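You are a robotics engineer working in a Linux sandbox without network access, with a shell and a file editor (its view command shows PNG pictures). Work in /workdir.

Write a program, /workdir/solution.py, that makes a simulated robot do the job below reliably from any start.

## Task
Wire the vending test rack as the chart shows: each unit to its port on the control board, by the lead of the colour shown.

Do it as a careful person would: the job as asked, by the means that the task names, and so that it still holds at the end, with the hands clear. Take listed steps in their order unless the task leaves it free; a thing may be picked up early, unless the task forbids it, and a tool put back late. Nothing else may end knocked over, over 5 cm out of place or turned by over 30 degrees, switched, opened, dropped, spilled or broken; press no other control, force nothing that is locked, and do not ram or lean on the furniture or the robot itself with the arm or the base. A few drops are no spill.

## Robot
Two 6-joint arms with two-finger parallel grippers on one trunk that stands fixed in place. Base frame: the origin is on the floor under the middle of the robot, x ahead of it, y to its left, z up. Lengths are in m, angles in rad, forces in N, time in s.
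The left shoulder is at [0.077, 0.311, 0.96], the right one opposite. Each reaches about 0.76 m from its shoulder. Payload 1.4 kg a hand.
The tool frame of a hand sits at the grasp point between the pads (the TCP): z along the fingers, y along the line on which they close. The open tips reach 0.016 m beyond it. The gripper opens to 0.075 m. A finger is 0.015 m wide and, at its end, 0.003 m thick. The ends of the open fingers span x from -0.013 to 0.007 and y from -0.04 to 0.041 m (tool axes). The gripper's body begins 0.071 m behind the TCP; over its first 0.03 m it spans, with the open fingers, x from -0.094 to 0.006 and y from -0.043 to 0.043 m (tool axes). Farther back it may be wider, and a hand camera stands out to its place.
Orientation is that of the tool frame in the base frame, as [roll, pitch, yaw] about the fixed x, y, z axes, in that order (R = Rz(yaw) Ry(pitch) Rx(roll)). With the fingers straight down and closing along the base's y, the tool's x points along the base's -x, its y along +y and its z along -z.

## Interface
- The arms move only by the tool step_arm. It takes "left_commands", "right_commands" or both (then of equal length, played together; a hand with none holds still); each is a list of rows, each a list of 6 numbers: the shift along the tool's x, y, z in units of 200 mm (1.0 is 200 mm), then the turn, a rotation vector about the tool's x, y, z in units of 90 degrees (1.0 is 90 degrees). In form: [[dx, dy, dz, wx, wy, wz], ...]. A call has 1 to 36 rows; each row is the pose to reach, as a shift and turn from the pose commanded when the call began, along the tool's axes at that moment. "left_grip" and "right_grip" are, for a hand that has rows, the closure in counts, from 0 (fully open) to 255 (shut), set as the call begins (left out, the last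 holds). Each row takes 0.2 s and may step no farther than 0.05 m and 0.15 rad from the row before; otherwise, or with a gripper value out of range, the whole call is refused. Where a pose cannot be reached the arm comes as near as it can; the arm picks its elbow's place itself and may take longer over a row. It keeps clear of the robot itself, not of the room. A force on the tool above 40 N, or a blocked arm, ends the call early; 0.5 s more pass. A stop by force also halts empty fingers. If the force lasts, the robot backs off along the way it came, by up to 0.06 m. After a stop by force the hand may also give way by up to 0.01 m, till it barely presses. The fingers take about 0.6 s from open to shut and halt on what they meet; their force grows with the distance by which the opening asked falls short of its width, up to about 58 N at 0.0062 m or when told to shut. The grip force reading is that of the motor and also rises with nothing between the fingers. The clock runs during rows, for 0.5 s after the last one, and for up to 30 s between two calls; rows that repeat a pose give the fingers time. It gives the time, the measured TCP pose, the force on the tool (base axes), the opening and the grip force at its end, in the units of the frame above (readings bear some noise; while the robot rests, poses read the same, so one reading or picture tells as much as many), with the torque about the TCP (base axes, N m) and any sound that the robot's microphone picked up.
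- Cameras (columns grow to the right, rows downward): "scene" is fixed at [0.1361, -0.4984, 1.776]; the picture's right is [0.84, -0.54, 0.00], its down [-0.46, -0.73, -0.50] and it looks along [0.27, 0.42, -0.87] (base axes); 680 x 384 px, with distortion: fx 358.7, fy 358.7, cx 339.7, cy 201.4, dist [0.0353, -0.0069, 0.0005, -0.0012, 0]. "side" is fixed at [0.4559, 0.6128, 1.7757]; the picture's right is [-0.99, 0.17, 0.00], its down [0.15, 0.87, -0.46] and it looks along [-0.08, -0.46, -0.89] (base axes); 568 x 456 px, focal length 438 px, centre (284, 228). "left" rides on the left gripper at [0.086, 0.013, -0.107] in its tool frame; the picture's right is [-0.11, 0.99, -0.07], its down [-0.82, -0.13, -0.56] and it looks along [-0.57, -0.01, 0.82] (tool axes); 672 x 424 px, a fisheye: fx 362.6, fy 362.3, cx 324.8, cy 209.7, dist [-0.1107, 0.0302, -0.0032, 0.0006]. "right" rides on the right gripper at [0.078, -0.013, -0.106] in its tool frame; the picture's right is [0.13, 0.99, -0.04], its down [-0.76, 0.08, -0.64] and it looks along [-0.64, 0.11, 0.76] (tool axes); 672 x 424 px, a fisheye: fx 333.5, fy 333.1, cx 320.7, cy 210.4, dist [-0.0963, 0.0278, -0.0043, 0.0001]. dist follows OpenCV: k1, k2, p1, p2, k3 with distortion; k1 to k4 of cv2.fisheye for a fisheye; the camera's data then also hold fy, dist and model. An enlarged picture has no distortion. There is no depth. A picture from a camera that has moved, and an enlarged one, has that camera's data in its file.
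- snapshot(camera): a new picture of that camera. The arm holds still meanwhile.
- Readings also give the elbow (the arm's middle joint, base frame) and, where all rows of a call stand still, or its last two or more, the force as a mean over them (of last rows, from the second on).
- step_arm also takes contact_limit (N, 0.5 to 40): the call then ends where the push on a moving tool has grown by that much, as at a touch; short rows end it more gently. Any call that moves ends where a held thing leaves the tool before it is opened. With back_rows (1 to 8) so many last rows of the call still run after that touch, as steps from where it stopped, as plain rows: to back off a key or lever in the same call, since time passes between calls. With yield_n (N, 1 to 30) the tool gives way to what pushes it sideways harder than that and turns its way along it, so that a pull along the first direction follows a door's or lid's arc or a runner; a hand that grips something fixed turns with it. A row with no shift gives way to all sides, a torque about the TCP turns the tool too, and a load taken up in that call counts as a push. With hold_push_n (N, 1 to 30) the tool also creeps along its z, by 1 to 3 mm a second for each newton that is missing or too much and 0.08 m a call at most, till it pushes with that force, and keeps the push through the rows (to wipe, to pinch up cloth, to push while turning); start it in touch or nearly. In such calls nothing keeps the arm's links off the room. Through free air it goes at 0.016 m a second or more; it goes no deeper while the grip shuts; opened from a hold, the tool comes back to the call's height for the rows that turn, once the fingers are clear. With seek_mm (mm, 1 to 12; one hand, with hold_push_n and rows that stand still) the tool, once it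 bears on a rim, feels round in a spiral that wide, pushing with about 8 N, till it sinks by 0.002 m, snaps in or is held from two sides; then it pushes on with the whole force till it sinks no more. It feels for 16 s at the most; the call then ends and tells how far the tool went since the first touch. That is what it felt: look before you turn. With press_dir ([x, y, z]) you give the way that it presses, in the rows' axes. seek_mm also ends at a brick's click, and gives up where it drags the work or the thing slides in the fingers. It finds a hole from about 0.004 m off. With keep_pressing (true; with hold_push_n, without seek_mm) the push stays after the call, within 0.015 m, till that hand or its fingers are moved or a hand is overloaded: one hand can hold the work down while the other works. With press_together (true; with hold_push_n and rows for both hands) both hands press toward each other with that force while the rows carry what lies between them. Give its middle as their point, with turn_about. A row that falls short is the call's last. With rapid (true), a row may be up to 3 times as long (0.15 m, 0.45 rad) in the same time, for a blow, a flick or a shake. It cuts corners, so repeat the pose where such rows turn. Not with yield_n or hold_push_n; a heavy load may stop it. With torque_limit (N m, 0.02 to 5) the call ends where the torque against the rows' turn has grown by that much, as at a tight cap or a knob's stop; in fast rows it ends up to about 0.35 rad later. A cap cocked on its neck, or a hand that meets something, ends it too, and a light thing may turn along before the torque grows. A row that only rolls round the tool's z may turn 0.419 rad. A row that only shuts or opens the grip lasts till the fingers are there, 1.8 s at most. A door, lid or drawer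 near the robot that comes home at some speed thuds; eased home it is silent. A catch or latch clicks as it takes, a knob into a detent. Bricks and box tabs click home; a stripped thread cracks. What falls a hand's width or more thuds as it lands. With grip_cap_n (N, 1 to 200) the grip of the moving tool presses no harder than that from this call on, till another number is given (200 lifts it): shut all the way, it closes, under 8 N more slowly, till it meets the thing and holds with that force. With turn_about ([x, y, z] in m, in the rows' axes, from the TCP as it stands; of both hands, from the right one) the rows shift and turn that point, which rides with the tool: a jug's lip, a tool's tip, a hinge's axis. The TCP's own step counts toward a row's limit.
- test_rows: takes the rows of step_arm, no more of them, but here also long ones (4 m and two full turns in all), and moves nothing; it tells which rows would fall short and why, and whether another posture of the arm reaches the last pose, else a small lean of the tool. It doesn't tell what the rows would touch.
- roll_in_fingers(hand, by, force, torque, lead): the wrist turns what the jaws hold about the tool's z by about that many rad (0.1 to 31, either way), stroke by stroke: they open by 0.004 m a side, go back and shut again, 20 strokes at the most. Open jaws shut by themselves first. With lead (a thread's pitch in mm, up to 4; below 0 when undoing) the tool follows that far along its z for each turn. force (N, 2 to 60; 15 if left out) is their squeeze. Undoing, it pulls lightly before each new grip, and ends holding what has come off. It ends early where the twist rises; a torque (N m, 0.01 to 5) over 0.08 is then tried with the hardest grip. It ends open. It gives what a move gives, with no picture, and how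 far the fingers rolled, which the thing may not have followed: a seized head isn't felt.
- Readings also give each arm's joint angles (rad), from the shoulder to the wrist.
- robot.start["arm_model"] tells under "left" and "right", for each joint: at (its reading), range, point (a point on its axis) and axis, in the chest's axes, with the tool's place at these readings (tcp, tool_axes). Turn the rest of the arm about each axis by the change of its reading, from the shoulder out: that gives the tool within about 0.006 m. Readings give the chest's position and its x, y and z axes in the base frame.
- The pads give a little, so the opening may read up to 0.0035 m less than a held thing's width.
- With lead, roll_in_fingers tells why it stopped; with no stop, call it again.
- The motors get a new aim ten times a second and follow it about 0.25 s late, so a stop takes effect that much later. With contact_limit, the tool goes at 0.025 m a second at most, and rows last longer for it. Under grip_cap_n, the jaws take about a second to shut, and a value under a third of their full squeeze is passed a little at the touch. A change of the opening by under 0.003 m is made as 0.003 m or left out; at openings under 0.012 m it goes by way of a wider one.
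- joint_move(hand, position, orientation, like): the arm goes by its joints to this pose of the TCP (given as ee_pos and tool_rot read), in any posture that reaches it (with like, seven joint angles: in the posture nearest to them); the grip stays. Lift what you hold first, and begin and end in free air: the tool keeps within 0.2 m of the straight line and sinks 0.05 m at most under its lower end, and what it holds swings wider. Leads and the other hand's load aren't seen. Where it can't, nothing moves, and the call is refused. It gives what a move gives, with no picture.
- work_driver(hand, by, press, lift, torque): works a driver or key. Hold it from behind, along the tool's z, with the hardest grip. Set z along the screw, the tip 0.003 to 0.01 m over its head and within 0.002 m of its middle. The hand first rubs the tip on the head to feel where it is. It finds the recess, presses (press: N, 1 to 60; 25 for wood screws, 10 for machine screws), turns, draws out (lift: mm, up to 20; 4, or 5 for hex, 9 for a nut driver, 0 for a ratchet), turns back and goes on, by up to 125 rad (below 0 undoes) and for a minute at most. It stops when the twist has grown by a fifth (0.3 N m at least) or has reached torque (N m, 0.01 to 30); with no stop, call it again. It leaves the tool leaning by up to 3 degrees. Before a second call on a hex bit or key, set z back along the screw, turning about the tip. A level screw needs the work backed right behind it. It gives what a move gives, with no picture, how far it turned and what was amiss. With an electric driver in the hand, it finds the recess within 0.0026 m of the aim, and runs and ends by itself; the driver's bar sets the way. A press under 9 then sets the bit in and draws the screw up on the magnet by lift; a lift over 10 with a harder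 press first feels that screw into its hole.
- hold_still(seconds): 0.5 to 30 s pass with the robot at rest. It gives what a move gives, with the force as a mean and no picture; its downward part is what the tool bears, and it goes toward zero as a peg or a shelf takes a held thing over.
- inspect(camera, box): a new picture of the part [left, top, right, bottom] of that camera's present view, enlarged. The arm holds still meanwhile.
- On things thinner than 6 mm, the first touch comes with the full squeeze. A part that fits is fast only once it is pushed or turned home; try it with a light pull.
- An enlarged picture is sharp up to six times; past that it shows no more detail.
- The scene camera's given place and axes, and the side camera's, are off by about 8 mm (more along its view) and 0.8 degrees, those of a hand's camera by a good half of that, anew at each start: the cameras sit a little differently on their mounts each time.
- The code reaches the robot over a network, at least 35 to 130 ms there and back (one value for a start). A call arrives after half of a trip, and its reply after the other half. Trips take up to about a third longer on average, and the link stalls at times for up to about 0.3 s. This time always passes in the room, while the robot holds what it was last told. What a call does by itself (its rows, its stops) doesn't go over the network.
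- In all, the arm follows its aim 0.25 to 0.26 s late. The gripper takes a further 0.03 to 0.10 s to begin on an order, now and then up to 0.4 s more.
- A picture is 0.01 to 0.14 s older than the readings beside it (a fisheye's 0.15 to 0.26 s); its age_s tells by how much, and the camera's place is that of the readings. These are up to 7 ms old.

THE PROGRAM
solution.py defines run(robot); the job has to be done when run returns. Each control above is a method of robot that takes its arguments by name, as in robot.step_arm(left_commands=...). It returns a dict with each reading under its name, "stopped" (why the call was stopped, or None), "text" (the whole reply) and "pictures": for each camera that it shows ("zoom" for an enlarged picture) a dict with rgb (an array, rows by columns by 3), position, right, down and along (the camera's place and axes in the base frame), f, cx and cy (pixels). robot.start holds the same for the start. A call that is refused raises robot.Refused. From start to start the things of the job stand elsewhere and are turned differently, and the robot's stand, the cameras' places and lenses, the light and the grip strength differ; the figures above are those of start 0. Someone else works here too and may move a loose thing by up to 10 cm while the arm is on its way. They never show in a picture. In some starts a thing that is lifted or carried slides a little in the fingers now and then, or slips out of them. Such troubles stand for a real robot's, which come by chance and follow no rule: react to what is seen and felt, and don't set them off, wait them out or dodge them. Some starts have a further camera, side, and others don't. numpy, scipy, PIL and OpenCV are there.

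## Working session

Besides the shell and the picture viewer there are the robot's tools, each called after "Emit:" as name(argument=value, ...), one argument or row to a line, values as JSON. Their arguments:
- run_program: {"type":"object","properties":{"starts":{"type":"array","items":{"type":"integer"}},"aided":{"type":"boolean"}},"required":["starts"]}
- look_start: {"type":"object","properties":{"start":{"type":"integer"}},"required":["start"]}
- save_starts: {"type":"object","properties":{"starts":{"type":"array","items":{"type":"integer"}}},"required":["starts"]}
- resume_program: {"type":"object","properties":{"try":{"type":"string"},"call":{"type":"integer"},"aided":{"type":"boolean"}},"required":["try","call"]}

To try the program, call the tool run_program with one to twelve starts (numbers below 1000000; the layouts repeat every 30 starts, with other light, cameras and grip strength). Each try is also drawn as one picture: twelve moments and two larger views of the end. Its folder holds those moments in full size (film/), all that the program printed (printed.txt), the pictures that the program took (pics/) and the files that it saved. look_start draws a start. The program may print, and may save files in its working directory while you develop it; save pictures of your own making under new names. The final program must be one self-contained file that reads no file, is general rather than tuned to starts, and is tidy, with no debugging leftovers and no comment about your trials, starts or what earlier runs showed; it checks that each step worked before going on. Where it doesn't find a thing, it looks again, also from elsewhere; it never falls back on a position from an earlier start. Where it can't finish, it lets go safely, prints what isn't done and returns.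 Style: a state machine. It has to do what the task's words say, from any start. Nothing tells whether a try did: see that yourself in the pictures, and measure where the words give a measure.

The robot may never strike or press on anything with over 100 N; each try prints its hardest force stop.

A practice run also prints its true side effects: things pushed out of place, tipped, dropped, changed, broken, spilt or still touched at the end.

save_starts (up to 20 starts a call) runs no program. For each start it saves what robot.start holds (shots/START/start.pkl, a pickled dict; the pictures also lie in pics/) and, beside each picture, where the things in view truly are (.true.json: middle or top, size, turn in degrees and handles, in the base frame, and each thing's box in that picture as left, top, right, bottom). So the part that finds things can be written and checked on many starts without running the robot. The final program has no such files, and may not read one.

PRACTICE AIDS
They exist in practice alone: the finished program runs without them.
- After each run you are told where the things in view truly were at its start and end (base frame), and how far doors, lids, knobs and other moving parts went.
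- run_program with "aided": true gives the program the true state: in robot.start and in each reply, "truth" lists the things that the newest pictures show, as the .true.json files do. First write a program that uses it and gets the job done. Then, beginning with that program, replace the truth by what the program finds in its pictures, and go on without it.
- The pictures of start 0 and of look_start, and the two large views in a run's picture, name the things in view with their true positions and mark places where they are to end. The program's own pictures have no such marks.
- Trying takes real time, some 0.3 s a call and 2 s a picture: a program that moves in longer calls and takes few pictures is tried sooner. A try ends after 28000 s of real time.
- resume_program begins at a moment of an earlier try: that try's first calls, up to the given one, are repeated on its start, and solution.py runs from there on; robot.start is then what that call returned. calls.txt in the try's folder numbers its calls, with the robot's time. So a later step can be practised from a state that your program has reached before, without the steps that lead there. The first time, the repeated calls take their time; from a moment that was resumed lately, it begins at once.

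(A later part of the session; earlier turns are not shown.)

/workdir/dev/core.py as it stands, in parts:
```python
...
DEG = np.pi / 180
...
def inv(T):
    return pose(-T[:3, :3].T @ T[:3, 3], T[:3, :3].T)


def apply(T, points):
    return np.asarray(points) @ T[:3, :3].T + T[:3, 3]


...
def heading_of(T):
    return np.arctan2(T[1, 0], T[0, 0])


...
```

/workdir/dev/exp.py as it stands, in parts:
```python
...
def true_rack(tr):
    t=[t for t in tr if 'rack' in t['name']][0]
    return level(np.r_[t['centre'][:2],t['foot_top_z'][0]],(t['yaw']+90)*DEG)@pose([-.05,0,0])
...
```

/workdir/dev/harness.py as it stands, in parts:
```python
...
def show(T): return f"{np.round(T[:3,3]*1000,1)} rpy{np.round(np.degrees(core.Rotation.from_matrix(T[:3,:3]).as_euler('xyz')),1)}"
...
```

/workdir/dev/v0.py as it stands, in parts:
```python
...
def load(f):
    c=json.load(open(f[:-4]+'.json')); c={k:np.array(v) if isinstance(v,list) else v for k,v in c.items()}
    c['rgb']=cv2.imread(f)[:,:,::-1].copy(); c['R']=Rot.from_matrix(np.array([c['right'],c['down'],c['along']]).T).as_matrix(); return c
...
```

```bash
cd /workdir && cat dev/p4_arm.py dev/harness.py dev/surv.py
```

```text
# ---------------------------------------------------------------------------------------------- the arms

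OPEN = 0.075
JOINT_GIVE = np.array([0, 0.04, 0.025, 0.02, 0, 0])
STIFFNESS = np.array([80.0, 80.0, 80.0, 10.0, 10.0, 10.0])
FINGERTIPS = np.array([[0.004, -0.039, 0.016], [0.004, 0.039, 0.016]])


class Chain:
    """Forward and inverse kinematics of one arm, for many poses at once."""

    def __init__(self, model, chest):
        self.used = [k for k, axis in enumerate(model["axis"]) if norm(np.array(axis)) > 0.5]
        self.rest = np.array(model["at"])[self.used]
        self.low, self.high = np.array(model["range"])[self.used].T
        self.points = apply(chest, np.array(model["point"])[self.used])
        self.axes = unit(np.array(model["axis"])[self.used]) @ chest[:3, :3].T
        self.tool = chest @ pose(model["tcp"], Rotation.from_matrix(np.array(model["tool_axes"]).T).as_matrix())

    def forward(self, angles):
        """Tool poses, joint places and joint axes for rows of joint angles."""
        R, shift = np.tile(np.eye(3), (len(angles), 1, 1)), np.zeros((len(angles), 3))
        places, axes = [], []
        for point, axis, turn in zip(self.points, self.axes, (angles - self.rest).T):
            places.append(R @ point + shift)
            axes.append(R @ axis)
            K = np.cross(np.eye(3), axis)
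            R = R @ (np.eye(3) + np.sin(turn)[:, None, None] * K + (1 - np.cos(turn))[:, None, None] * (K @ K))
            shift = places[-1] - R @ point
        tools = np.tile(np.eye(4), (len(angles), 1, 1))
        tools[:, :3, :3], tools[:, :3, 3] = R, shift
        return tools @ self.tool, np.stack(places, 1), np.stack(axes, 1)

    def sag(self, angles):
        """How far each joint gives under the hand's weight."""
        tools, places, axes = self.forward(angles)
        weight_at = (places[:, -1] + tools[:, :3, 3]) / 2
        return (np.cross(weight_at[:, None] - places, -UP) * axes).sum(2) * JOINT_GIVE

    def solve(self, targets, margin=0.0, near=None):
        """Joint angles for tool poses, and whether each is reached with the elbow bent and off the limits."""
        targets = np.array(targets).reshape(-1, 4, 4)
        upper_arm, forearm = unit(np.diff(self.points[1:4], axis=0))
        low, high = self.low + margin, self.high - margin
        low[2] = self.rest[2] - np.arccos(upper_arm @ forearm) + max(0.03, 0.1 + 3 * margin)
        angles = np.broadcast_to(self.rest if near is None else near, (len(targets), 6))
        for _ in range(40):
            tools, places, axes = self.forward(angles)
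            shift = targets[:, :3, 3] - tools[:, :3, 3]
            turn = rotvec(targets[:, :3, :3] @ tools[:, :3, :3].transpose(0, 2, 1))
            error = np.concatenate([shift, 0.25 * turn], 1)
            if norm(error).max() < 2e-5:
                break
            Jt = np.concatenate([np.cross(axes, tools[:, None, :3, 3] - places), 0.25 * axes], 2)
            damping = (1e-5 + 0.02 * norm(error))[:, None, None] * np.eye(6)
            step = np.linalg.solve(Jt @ Jt.transpose(0, 2, 1) + damping, Jt @ error[..., None])[..., 0]
            angles = np.clip(angles + step * np.minimum(1, 0.5 / (norm(step) + 1e-9))[:, None], low, high)
        return angles, norm(error) < 1e-3


def picture_pose(picture):
    axes = np.array([picture["right"], picture["down"], picture["along"]], float).T
    return pose(picture["position"], Rotation.from_matrix(axes).as_matrix())


class Arm:
    """One arm with its camera. All poses that go in and out are the hand's true ones, in the rack's frame.

    They differ from the readings by the joints' offsets and sag; the offsets and the rack's place are learnt
    from sights of the rack.
    """

    def __init__(self, robot, name):
        self.robot, self.name = robot, name
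        self.side = 1 if name == "left" else -1
        start = robot.start
        self.chain = Chain(start["arm_model"][name], pose(start["chest position"], np.array(start["chest axes"]).T))
        self.base, self.offsets = np.eye(4), np.zeros(6)
        self.read(start)
        self.command = self.angles.copy()
        self.lens = {key: value for key, value in start["pictures"][name].items() if key != "rgb"}
        self.given_mount = inv(self.reading) @ picture_pose(self.lens)
        self.mount = self.given_mount.copy()

    def read(self, reply):
        rotation = Rotation.from_euler("xyz", reply[self.name + "_tool_rot"]).as_matrix()
        self.angles = np.array(reply[self.name + "_joint angles"])[self.chain.used]
        self.take_reading(pose(reply[self.name + "_ee_pos"], rotation))
        self.force = self.base[:3, :3] @ reply[self.name + "_contact_force"]
        self.width = reply[self.name + "_width"]
        self.text = reply["text"]

    def take_reading(self, reading):
        self.reading = reading
        self.angles = self.chain.solve(reading, -0.2, self.angles)[0][0]

    def true_pose(self, angles):
        angles = np.atleast_2d(angles)
        return self.base @ self.chain.forward(angles + self.offsets + self.chain.sag(angles))[0]

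    def solve(self, poses, margin=0.03):
        """The motor angles that put the hand at each pose, and whether the arm can take them."""
        true_angles, reached = self.chain.solve(inv(self.base) @ np.array(poses), -0.1)
        angles = true_angles - self.offsets
        angles -= self.chain.sag(angles - self.chain.sag(angles))
        allowed, within = self.chain.solve(self.chain.forward(angles)[0], margin, angles + 1e-3)
        return allowed, reached & within

    @property
    def tool(self):
        return self.true_pose(self.angles)[0]

    @property
    def aim(self):
        return self.true_pose(self.command)[0]

    def anchor(self, rack):
        """Takes up a sight of the rack at this pose, so that the hand is placed rightly against it."""
        tool = self.tool
        place = apply(inv(rack), tool[:3, 3])
        self.base = level(place, -heading_of(rack)) @ pose(-tool[:3, 3]) @ self.base

    def calibrate(self, sights):
        """Fits the rack's place and the joints' offsets to pairs of motor angles and camera poses."""
        angles, cameras = (np.array(column) for column in zip(*sights))
        rough = cameras[0] @ inv(self.chain.forward(angles[:1])[0][0] @ self.mount)
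        mount = self.mount
        spread = np.r_[0.004, 0.004, 1e-4, 0.01, 0.01, 0.06, 0.06, 0.06, [0.001] * 3, [0.008] * 3]

        def misfit(x):
            self.base = level(x[:3], x[3]) @ pose(rotation=rot([x[4], x[5], 0]))
            self.offsets, self.mount = x[6:12], nudged(mount, x[12:18])
            errors = [np.r_[difference(T @ self.mount, camera)] for T, camera in zip(self.true_pose(angles), cameras)]
            return np.r_[(errors / np.repeat([0.0015, 0.004], 3)).ravel(), x[4:] / spread]

        fit = least_squares(misfit, np.r_[rough[:3, 3], heading_of(rough), np.zeros(14)], loss="soft_l1")
        return np.median(np.abs(misfit(fit.x))) < 2

    def centre_camera(self, views):
        """Corrects the camera's place on the hand by the open fingertips, which stay dark in all the views."""
        brightest = cv2.GaussianBlur(np.max([view.rgb.max(2) for view in views], 0), (0, 0), 0.7)
        view = View(dict(rgb=views[0].rgb, f=views[0].f, cx=views[0].centre[0], cy=views[0].centre[1]), self.mount)
        span = 0.1 * view.f
        across, ahead = np.meshgrid(np.arange(-span, span, 0.25), np.arange(-1.5 * span, span, 0.25))
        tips = []
        for tip in FINGERTIPS:
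            pixel = view.project(tip)
            forward = unit(pixel - view.project(tip + [0, 0.003 * np.sign(tip[1]), -0.02]))
            grid = pixel + ahead[..., None] * forward + across[..., None] * [-forward[1], forward[0]]
            patch = sample(brightest, grid)
            dark, light = np.percentile(patch, [2, 60])
            labels, count = ndimage.label(patch < 0.55 * dark + 0.45 * light)
            if not count:
                return False
            finger = labels == 1 + np.argmax(np.bincount(labels.ravel())[1:])
            tips.append(grid[finger & (ahead > ahead[finger].max() - 0.005 * view.f)].mean(0))
        fit = least_squares(lambda shift: (view.project(FINGERTIPS - shift) - tips).ravel(), np.zeros(3))
        if norm(fit.x) > 0.016 or norm(fit.fun) > 0.012 * view.f:
            return False
        self.mount = shifted(self.mount, fit.x)
        return True

    def drive(self, path, width=None, **options):
        """Runs through motor angles, a row for each. Gives why the robot stopped early, or None."""
        if width is not None:
            options[self.name + "_grip"] = int(round(255 * (1 - width / OPEN)))
        for first in range(0, len(path), 36):
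            part = np.array(path[first:first + 36])
            steps = inv(self.chain.forward(self.command[None])[0][0]) @ self.chain.forward(part)[0]
            rows = [[*map(float, T[:3, 3] / 0.2), *map(float, rotvec(T[:3, :3]) / (np.pi / 2))] for T in steps]
            reply = self.robot.step_arm(**{self.name + "_commands": rows}, **options)
            self.read(reply)
            self.command = part[-1]
            if reply["stopped"]:
                self.command = self.angles.copy()
                return reply["stopped"]
        return None

    def move(self, *waypoints, step=0.04, rest=0, **options):
        """Goes along straight lines through the waypoints and stands for rest rows."""
        poses = [self.aim]
        for waypoint in waypoints:
            poses += between(poses[-1], waypoint, step, 0.13)
        return self.drive(self.solve(poses[1:] + poses[-1:] * rest, 0.01)[0], **options)

    def leverage(self, angles, point):
        """How far a point of the hand moves for a turn of each joint."""
        _, places, axes = self.chain.forward((angles + self.offsets)[None])
        return np.cross(axes[0], apply(inv(self.base), point) - places[0]) @ self.base[:3, :3].T

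    def look(self, target, half_width):
        """A picture round a point; half_width is the tangent of half the angle that it spans."""
        local = apply(inv(self.tool @ self.mount), target)
        return self.picture(np.clip(local[:2] / max(local[2], 1e-3), [-1.2, -1.0], [1.2, 1.0]), half_width)

    def picture(self, middle, half_width):
        lens = self.lens
        K = np.array([[lens["f"], 0, lens["cx"]], [0, lens.get("fy", lens["f"]), lens["cy"]], [0, 0, 1]])
        ends = np.add(middle, [[[-half_width, 0], [half_width, 0]]])
        (left, row_a), (right, row_b) = cv2.fisheye.distortPoints(ends, K, np.array(lens["dist"], float))[0]
        row = int(np.clip((row_a + row_b) / 2, 8, 415))
        left = int(np.clip(left, 0, 640))
        box = [left, row - 8, int(np.clip(right, left + 24, 672)), row + 8]
        picture = self.robot.inspect(camera=self.name, box=box)["pictures"]["zoom"]
        self.take_reading(picture_pose(picture) @ inv(self.given_mount))
        return View(picture, self.tool @ self.mount)


import sys,pickle,time,os,json,numpy as np,cv2
sys.path.insert(0,'/workdir/dev')
import core
np.set_printoptions(precision=4,suppress=True,linewidth=170)
class Proxy:
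    def __init__(s,robot,n=0):
        s.r=robot;s.start=robot.start;s.Refused=robot.Refused;s.n=n;s.truth=robot.start.get('truth');s.log=open('log.pkl','wb');s.last=None;s.rack=([t for t in s.truth or [] if 'rack' in t['name']]+[None])[0]
    def __getattr__(s,name):
        def f(**k):
            t=time.time();o=getattr(s.r,name)(**k);s.n+=1;s.last=o
            if o.get('truth'):
                s.truth=o['truth']
                for u in s.truth:
                    if 'rack' in u['name']: s.rack=u
            pickle.dump((s.n,name,k,{a:b for a,b in o.items() if a!='pictures'},time.time()-t),s.log);s.log.flush()
            return o
        return f
_look=core.Arm.picture
def look(self,*a,**k):
    v=_look(self,*a,**k);os.makedirs('v',exist_ok=True)
    fr=sys._getframe(1);fr=fr.f_back if fr.f_code.co_name=='look' else fr;tag=fr.f_code.co_name
    v.tag=f'{self.robot.n:04d}_{self.name[0]}_{tag}'
    pickle.dump(dict(png=cv2.imencode('.png',v.rgb.astype(np.uint8))[1],f=v.f,c=v.centre,camera=v.camera,tool=self.tool,reading=self.reading,mount=self.mount,width=self.width,base=self.base,angles=self.angles,truth=self.robot.last.get('truth')),open(f'v/{v.tag}.pkl','wb'))
    return v
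core.Arm.picture=look
def loadview(f):
    d=pickle.load(open(f,'rb'));v=core.View(dict(rgb=cv2.imdecode(d['png'],1),f=d['f'],cx=d['c'][0],cy=d['c'][1]),d['camera']);v.d=d;v.tag=f;return v
def loadlog(run):
    L=[];f=open(run+'/log.pkl','rb')
    while 1:
        try:L.append(pickle.load(f))
        except Exception: return L
def montage(ims,cols,out,sc=1,labels=None):
    ims=[cv2.resize(np.clip(i,0,255).astype(np.uint8),None,fx=sc,fy=sc,interpolation=cv2.INTER_AREA if sc<1 else cv2.INTER_CUBIC) for i in ims]
    H=max(i.shape[0] for i in ims);W=max(i.shape[1] for i in ims);M=np.zeros((H*((len(ims)+cols-1)//cols),W*cols,3),np.uint8)
    for k,i in enumerate(ims):
        if i.ndim==2:i=np.dstack([i]*3)
        if labels:
            cv2.putText(i,str(labels[k]),(3,14),0,.5,(0,0,0),3);cv2.putText(i,str(labels[k]),(3,14),0,.5,(0,255,255),1)
        M[k//cols*H:k//cols*H+i.shape[0],k%cols*W:k%cols*W+i.shape[1]]=i
    cv2.imwrite(out,M[:,:,::-1])
def show(T): return f"{np.round(T[:3,3]*1000,1)} rpy{np.round(np.degrees(core.Rotation.from_matrix(T[:3,:3]).as_euler('xyz')),1)}"
def crop(v,P,shape,size=330,half=.03,col=(0,255,0),others=()):
    c=v.project(P[:3,3]);k=size/(2*half*v.scale(P[:3,3]))
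    M=np.array([[-k,0,size/2+k*c[0]],[0,-k,size/2+k*c[1]]])
    im=np.clip(cv2.warpAffine(v.rgb,M,(size,size),flags=cv2.INTER_CUBIC),0,255).astype(np.uint8)
    for T,cl in [(P,col)]+list(others):
        for p in core.plug_outline(v,shape,T)[1]:
            q=M@np.r_[p,1];cv2.circle(im,(int(q[0]*16),int(q[1]*16)),12,cl,-1,cv2.LINE_AA,4)
    return im

def save_arms(arms,*extra,name='arms.pkl'):
    robot=arms[0].robot
    for a in arms: a.robot=None
    pickle.dump((arms,robot.n,extra),open(name,'wb'));print('saved at call',robot.n)
    for a in arms: a.robot=robot
def load_arms(robot,run,name='arms.pkl'):
    arms,n,extra=pickle.load(open(f'/workdir/runs/{run}/{name}','rb'));robot=Proxy(robot,n)
    for a in arms: a.robot=robot
    return (robot,arms)+tuple(extra)
from harness import *
from core import *
def near(a,T):
    d=a.base[:3,3]+a.base[:3,:3]@a.chain.points[1]-T[:3,3];d[2]=0;d=unit(d)
    C=[shifted(T,d*k*.01) for k in range(25)];return C[np.argmax(a.solve(C)[1])]
def park(a): a.move(a.base@pose([.28,a.side*.45,1.0],tool_axes(0,20*DEG)))
def calib(a):
    s=a.side;S=[];V=[]
    for k,(x,y,z,h,l) in enumerate(((.38,.1,.94,0,28),(-.10,0,.13,0,38),(-.09,.13,.12,-10,38),(-.10,.28,.17,-30,25),(-.09,.14,.24,-5,15))):
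        a.move(near(a,pose([x,s*y,z],tool_axes(s*h*DEG,l*DEG))),rest=1)
        v=a.picture([0,-.2],1.0);r=find_rack(v);V.append(v)
        if r is not None: S.append((a.angles,inv(r)@v.camera))
        if k==0: a.calibrate(S)
    ok=a.centre_camera(V);ok2=a.calibrate(S)
    e=np.array([np.r_[difference(a.true_pose(q)[0],c@inv(a.mount))] for q,c in S])*[1e3,1e3,1e3,57,57,57]
    print(a.name,len(S),ok,ok2,np.round(np.sqrt((e**2).mean(0)),1),np.round((a.mount-a.given_mount)[:3,3]*1000,1),show(inv(a.base)))
def run(robot):
    sys.stdout=open('out.txt','w',1)
    robot=Proxy(robot)
    arms=[Arm(robot,n) for n in ('left','right')]
    park(arms[1])
    for a in arms:
        s=a.side;calib(a)
        for (x,y,z,h,l),t,w in (((-.07,.15,.27,0,0),(-.13,.15,0),.9),((-.08,.03,.27,0,60),(.2,0,.12),.8),((.04,.33,.25,0,25),(.15,.36,0),.8),((.04,.48,.25,-10,25),(.1,.46,0),.8)):
            a.move(near(a,pose([x,s*y,z],tool_axes(s*h*DEG,l*DEG))),rest=1)
            a.look(np.array(t)*[1,s,1],w)
        if s>0: park(a)
    for a in arms: a.robot=None
    pickle.dump(arms,open('arms.pkl','wb'))
```

```bash
cd /workdir && cat dev/exp.py; cat tmp/det.py; cat solution.py; cat dev/build.sh
```

```text
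from harness import *
from core import *
import surv
def true_rack(tr):
    t=[t for t in tr if 'rack' in t['name']][0]
    return level(np.r_[t['centre'][:2],t['foot_top_z'][0]],(t['yaw']+90)*DEG)@pose([-.05,0,0])
def true_plugs(tr,col,R):
    out=[]
    for t in tr:
        if t['name']==col+' plug':
            out.append(inv(R)@level(t['centre'],(t['yaw']+90)*DEG)@pose(rotation=rot([0,(t['tilt']-90)*DEG,0])))
    return sorted(out,key=lambda T:-T[1,3])
def settle(a,T,n=2):
    for k in range(n):
        s,t=difference(a.tool,T)
        A=a.aim
        a.move(pose(A[:3,3]+s,rot(t)@A[:3,:3]),rest=1)
def measure(a,col,shape,P,reach=.012,spread=np.r_[.02,.02,.02,.3,.3,.3]):
    v=a.look(P[:3,3],.25);sc,Q=match_plug(v,col,shape,[P],reach);Q,q=fit_plug(v,col,shape,Q,P,spread);print('fit',round(sc,2),round(q,2),show(Q));return Q
def pick(a,col,shape,P,G):
    T=P@G
    a.move(shifted(T,[0,0,.045]),rest=1)
    P=measure(a,col,shape,P);P=level(P[:3,3],heading_of(P));T=P@G
    a.move(shifted(T,[0,0,.02]),step=.015,rest=1,width=.04)
    s,t=difference(a.tool,a.aim)
    a.move(pose(T[:3,3]+s,rot(t)@T[:3,:3]),step=.015,rest=1);print('at',show(inv(T)@a.tool),a.force)
    a.move(a.aim,rest=3,width=0);print(a.width,a.force)
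    return measure(a,col,shape,a.tool@inv(G))
def run(robot):
    sys.stdout=open('out.txt','w',1)
    robot=Proxy(robot)
    arms=[Arm(robot,n) for n in ('left','right')]
    surv.park(arms[1]);a=arms[0];surv.calib(a)
    a.move(pose([-.1,.14,.2],tool_axes(0,10*DEG)),rest=1)
    a.look([-.08,.1,0],.8)
    R=true_rack(robot.truth);P=true_plugs(robot.truth,'blue',R)[0];print(show(P))
    G=pose([-.004,0,.011],tool_axes(0,40*DEG))
    P=pick(a,'blue',FLAT,P,G);G=inv(P)@a.tool;print('G',show(G))
    S=pose([-.013,SOCKETS['KEYPAD'],SOCKET_HEIGHT])@G
    a.move(shifted(a.aim,[0,0,.03]),shifted(S,[-.025,0,0]),step=.02,rest=1)
    P=measure(a,'blue',FLAT,a.tool@inv(G));G=inv(P)@a.tool;print('G',show(G))
    for a in arms: a.robot=None
    pickle.dump((arms,R,G,robot.n),open('arms.pkl','wb'));print('calls',robot.n)
    for a in arms: a.robot=robot
    trial(arms[0],robot,R,G,'KEYPAD','blue',FLAT,0,0)
def trial(a,robot,R,G,sock,col,shape,dy,dz,forces=(2,4,6,8,10,12,15,18,21,24,27,30)):
    S=pose([-.013,SOCKETS[sock]+dy,SOCKET_HEIGHT+dz])@G
    def st(t=''):
        txt=[l for l in a.text.split('\n') if not l.startswith(('left','right','chest','clock'))]
        v=a.look(a.tool[:3,3],.7);r=track_rack(v)
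        rk=[t for t in robot.truth if 'rack' in t['name']][0]
        print(t,'cam',show(inv(r)@a.tool@inv(G)),'enc',show(a.tool@inv(G)),'true',show(true_plugs(robot.truth,col,R)[0]),np.round(a.force,1),rk['centre'],rk['yaw'],txt)
        return r
    a.move(shifted(S,[-.02,0,0]),rest=1);a.anchor(st())
    settle(a,shifted(S,[-.016,0,0]),1);st()
    settle(a,shifted(S,[-.013,0,0]),1);st()
    for F in forces:
        x=(a.tool[0,3]-S[0,3])+.002
        q=a.solve([shifted(S,[x,0,0])])[0][0]
        q=q+a.leverage(q,[0,SOCKETS[sock],SOCKET_HEIGHT])@[F,0,0]/STIFFNESS
        s=a.drive([(q+a.command)/2,q,q]);st(f'F{F} {s}')
import sys,glob; sys.path.insert(0,'/workdir/dev')
from exp import *
def hidden(v,pl):
    c=v.camera[:3,3];d=(c-pl)[:,None];t=(RACK_PARTS.transpose(1,0,2)[:,None]-pl[:,None])/np.where(abs(d)<1e-9,1e-9,d)
    return (np.maximum(t.min(0).max(-1),0)<t.max(0).min(-1)).any(1)
SH=dict(yellow=FLAT,blue=FLAT,green=FLAT,white=ROUND,red=ROUND)
ims=[];lab=[];tr=[];good=[]
for s in sys.argv[1:]:
    R=None
    for f in sorted(glob.glob(f'/workdir/runs/009_start{s}/v/*.pkl')):
        try:R=true_rack(pickle.load(open(f,'rb'))['truth']);break
        except IndexError:pass
    fs=sorted(glob.glob(f'/workdir/runs/009_start{s}/v/*_run.pkl'))
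    for i,c in ((0,'blue'),(0,'white'),(2,'yellow'),(3,'yellow'),(4,'green'),(6,'white'),(7,'white'),(6,'red'),(7,'red')):
        v=loadview(fs[i]);v.camera=shifted(v.camera,[0,0,.008]);t0=time.time()
        F=find_plugs(v,c,SH[c],hidden);T=true_plugs(v.d['truth'],c,R);used=set()
        im=v.rgb.astype(np.uint8).copy()
        for P,q in F:
            d=[norm((P-t)[:2,3]) for t in T] or [1];k=int(np.argmin(d))
            if d[k]<.025 and abs(wrap(heading_of(P)-heading_of(T[k])))<.3 and (c in('white','red') or abs(P[2,2])>.8):
                used.add(k);good.append((q,c))
                if q<.55: ims.append(crop(v,P,SH[c],150));lab.append(f'{s} {i} {c[0]} {q:.2f}')
                for p in v.project(trace_cable(v,c,P)):cv2.circle(im,(int(p[0]),int(p[1])),3-k,(0,255*k,255),-1)
            elif q>.38: ims.append(crop(v,P,SH[c],150,col=(255,0,255)));lab.append(f'F {s} {i} {c[0]} {q:.2f}')
        for k,t in enumerate(T):
            if k not in used and v.holds(v.project(t[:3,3]),10) and not hidden(v,t[None,:3,3])[0] and i: ims.append(crop(v,t,SH[c],150,col=(0,0,255)));lab.append(f'M {s} {i} {c[0]}')
        if i in(3,7):tr.append(im[::-1,::-1])
for c in SH:print(c,np.round(np.percentile([q for q,k in good if k==c],[0,10,50,90]),2))
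print(time.time()-t0,len(ims))
montage(ims[:72],12,'/workdir/tmp/a.png',1,lab);montage(tr,6,'/workdir/tmp/b.png',.4)
import sys; sys.path.insert(0,'/workdir/dev')
from exp6 import run
cd /workdir/dev; cat p[0-9]_*.py > core.py
```

View /workdir/tmp/b.png

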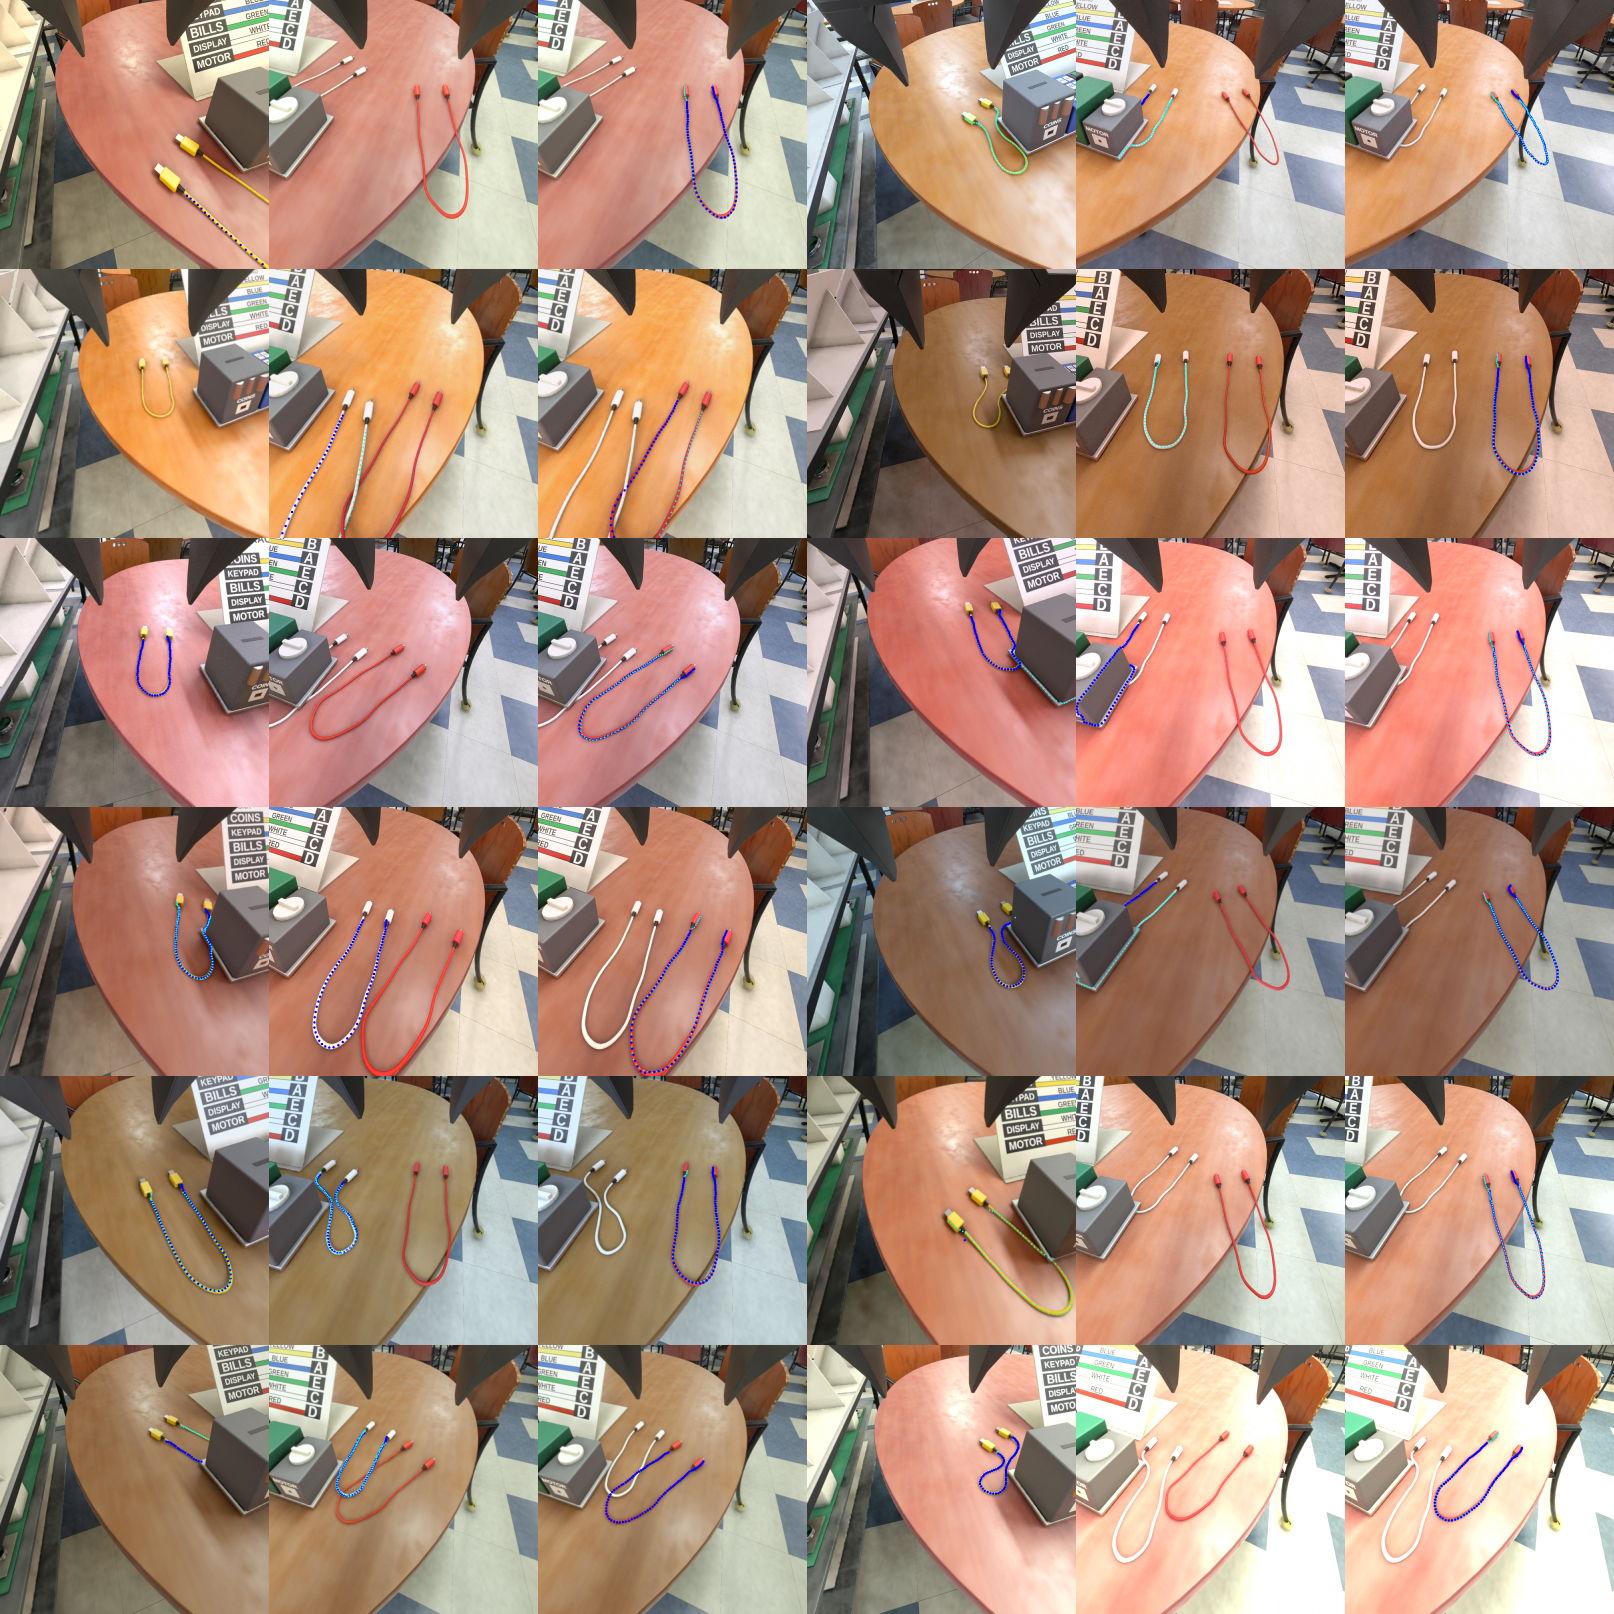

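View /workdir/tmp/lay.png

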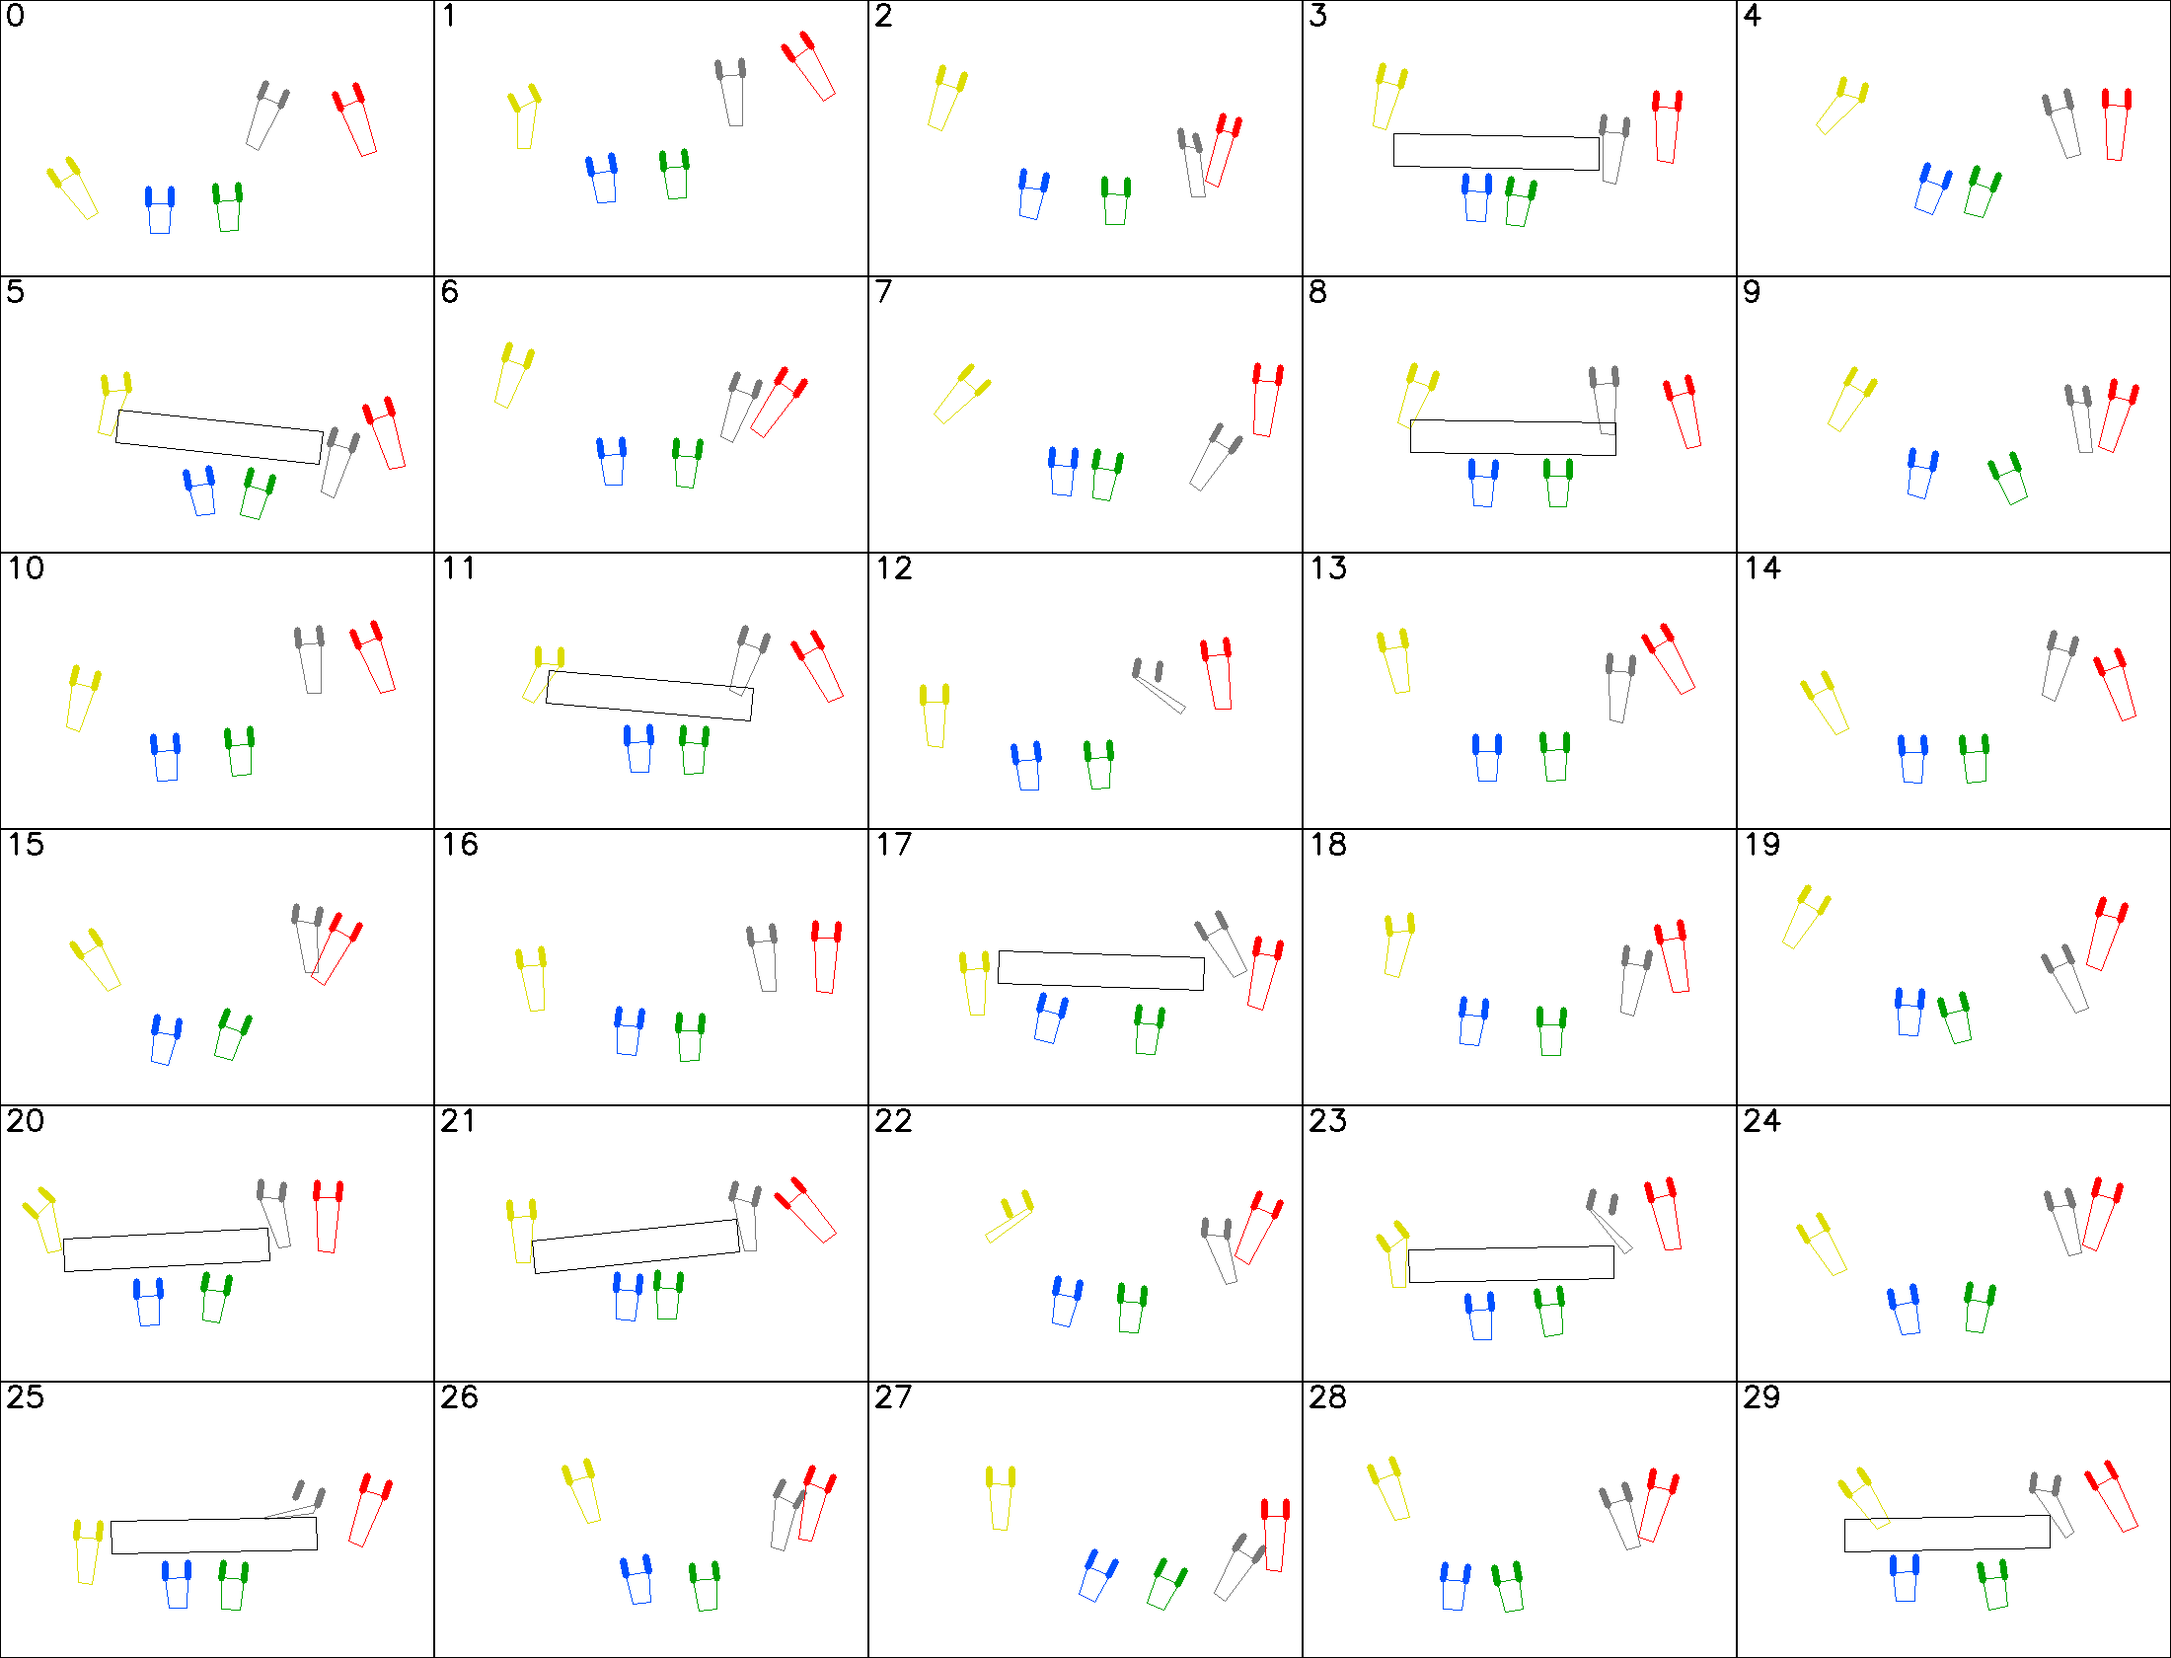

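View /workdir/start0/pics/000_scene.png

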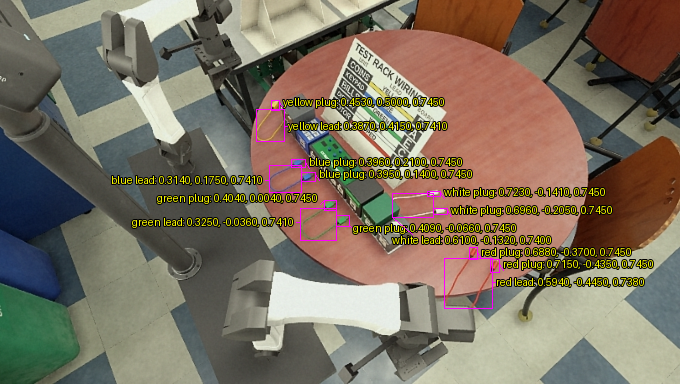

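```bash
cd /workdir && cat tmp/vm.py; F=""; for s in 0 1 2 4 6 8 9 11 12 14 15 22; do F="$F $(ls runs/009_start$s/v/*_run.pkl | sed -n '2p')"; done; python3 tmp/vm.py 4 .6 $F; python3 - <<'E'
import sys,glob; sys.path.insert(0,'/workdir/dev')
from exp import *
for s in (0,1,2,4,6,8,9,11,12,14,15,22):
    R=None;C=None
    for f in sorted(glob.glob(f'/workdir/runs/009_start{s}/v/*.pkl')):
        tr=pickle.load(open(f,'rb'))['truth']
        try:R=true_rack(tr)
        except IndexError:pass
        for t in tr:
            if 'chart' in t['name']:C=t
    print(s,np.round(apply(inv(R),C['centre']),3),round(C['yaw']+90-heading_of(R)/DEG,1),C['size'],show(R))
print(C,{t['name'] for t in tr})
E
```

```text
import sys; sys.path.insert(0,'/workdir/dev')
from harness import *
fs=sys.argv[3:]
montage([loadview(f).rgb[::-1,::-1] for f in fs],int(sys.argv[1]),'/workdir/tmp/a.png',float(sys.argv[2]),[f.split('start')[-1].split('/')[0]+' '+os.path.basename(f)[:-4] for f in fs])
0 [0.242 0.076 0.133] 3.0 [0.42, 0.18, 0.266] [450.1  73.4 738. ] rpy[0. 0. 3.]Traceback (most recent call last):
  File "<stdin>", line 11, in <module>
TypeError: 'NoneType' object is not subscriptable
```

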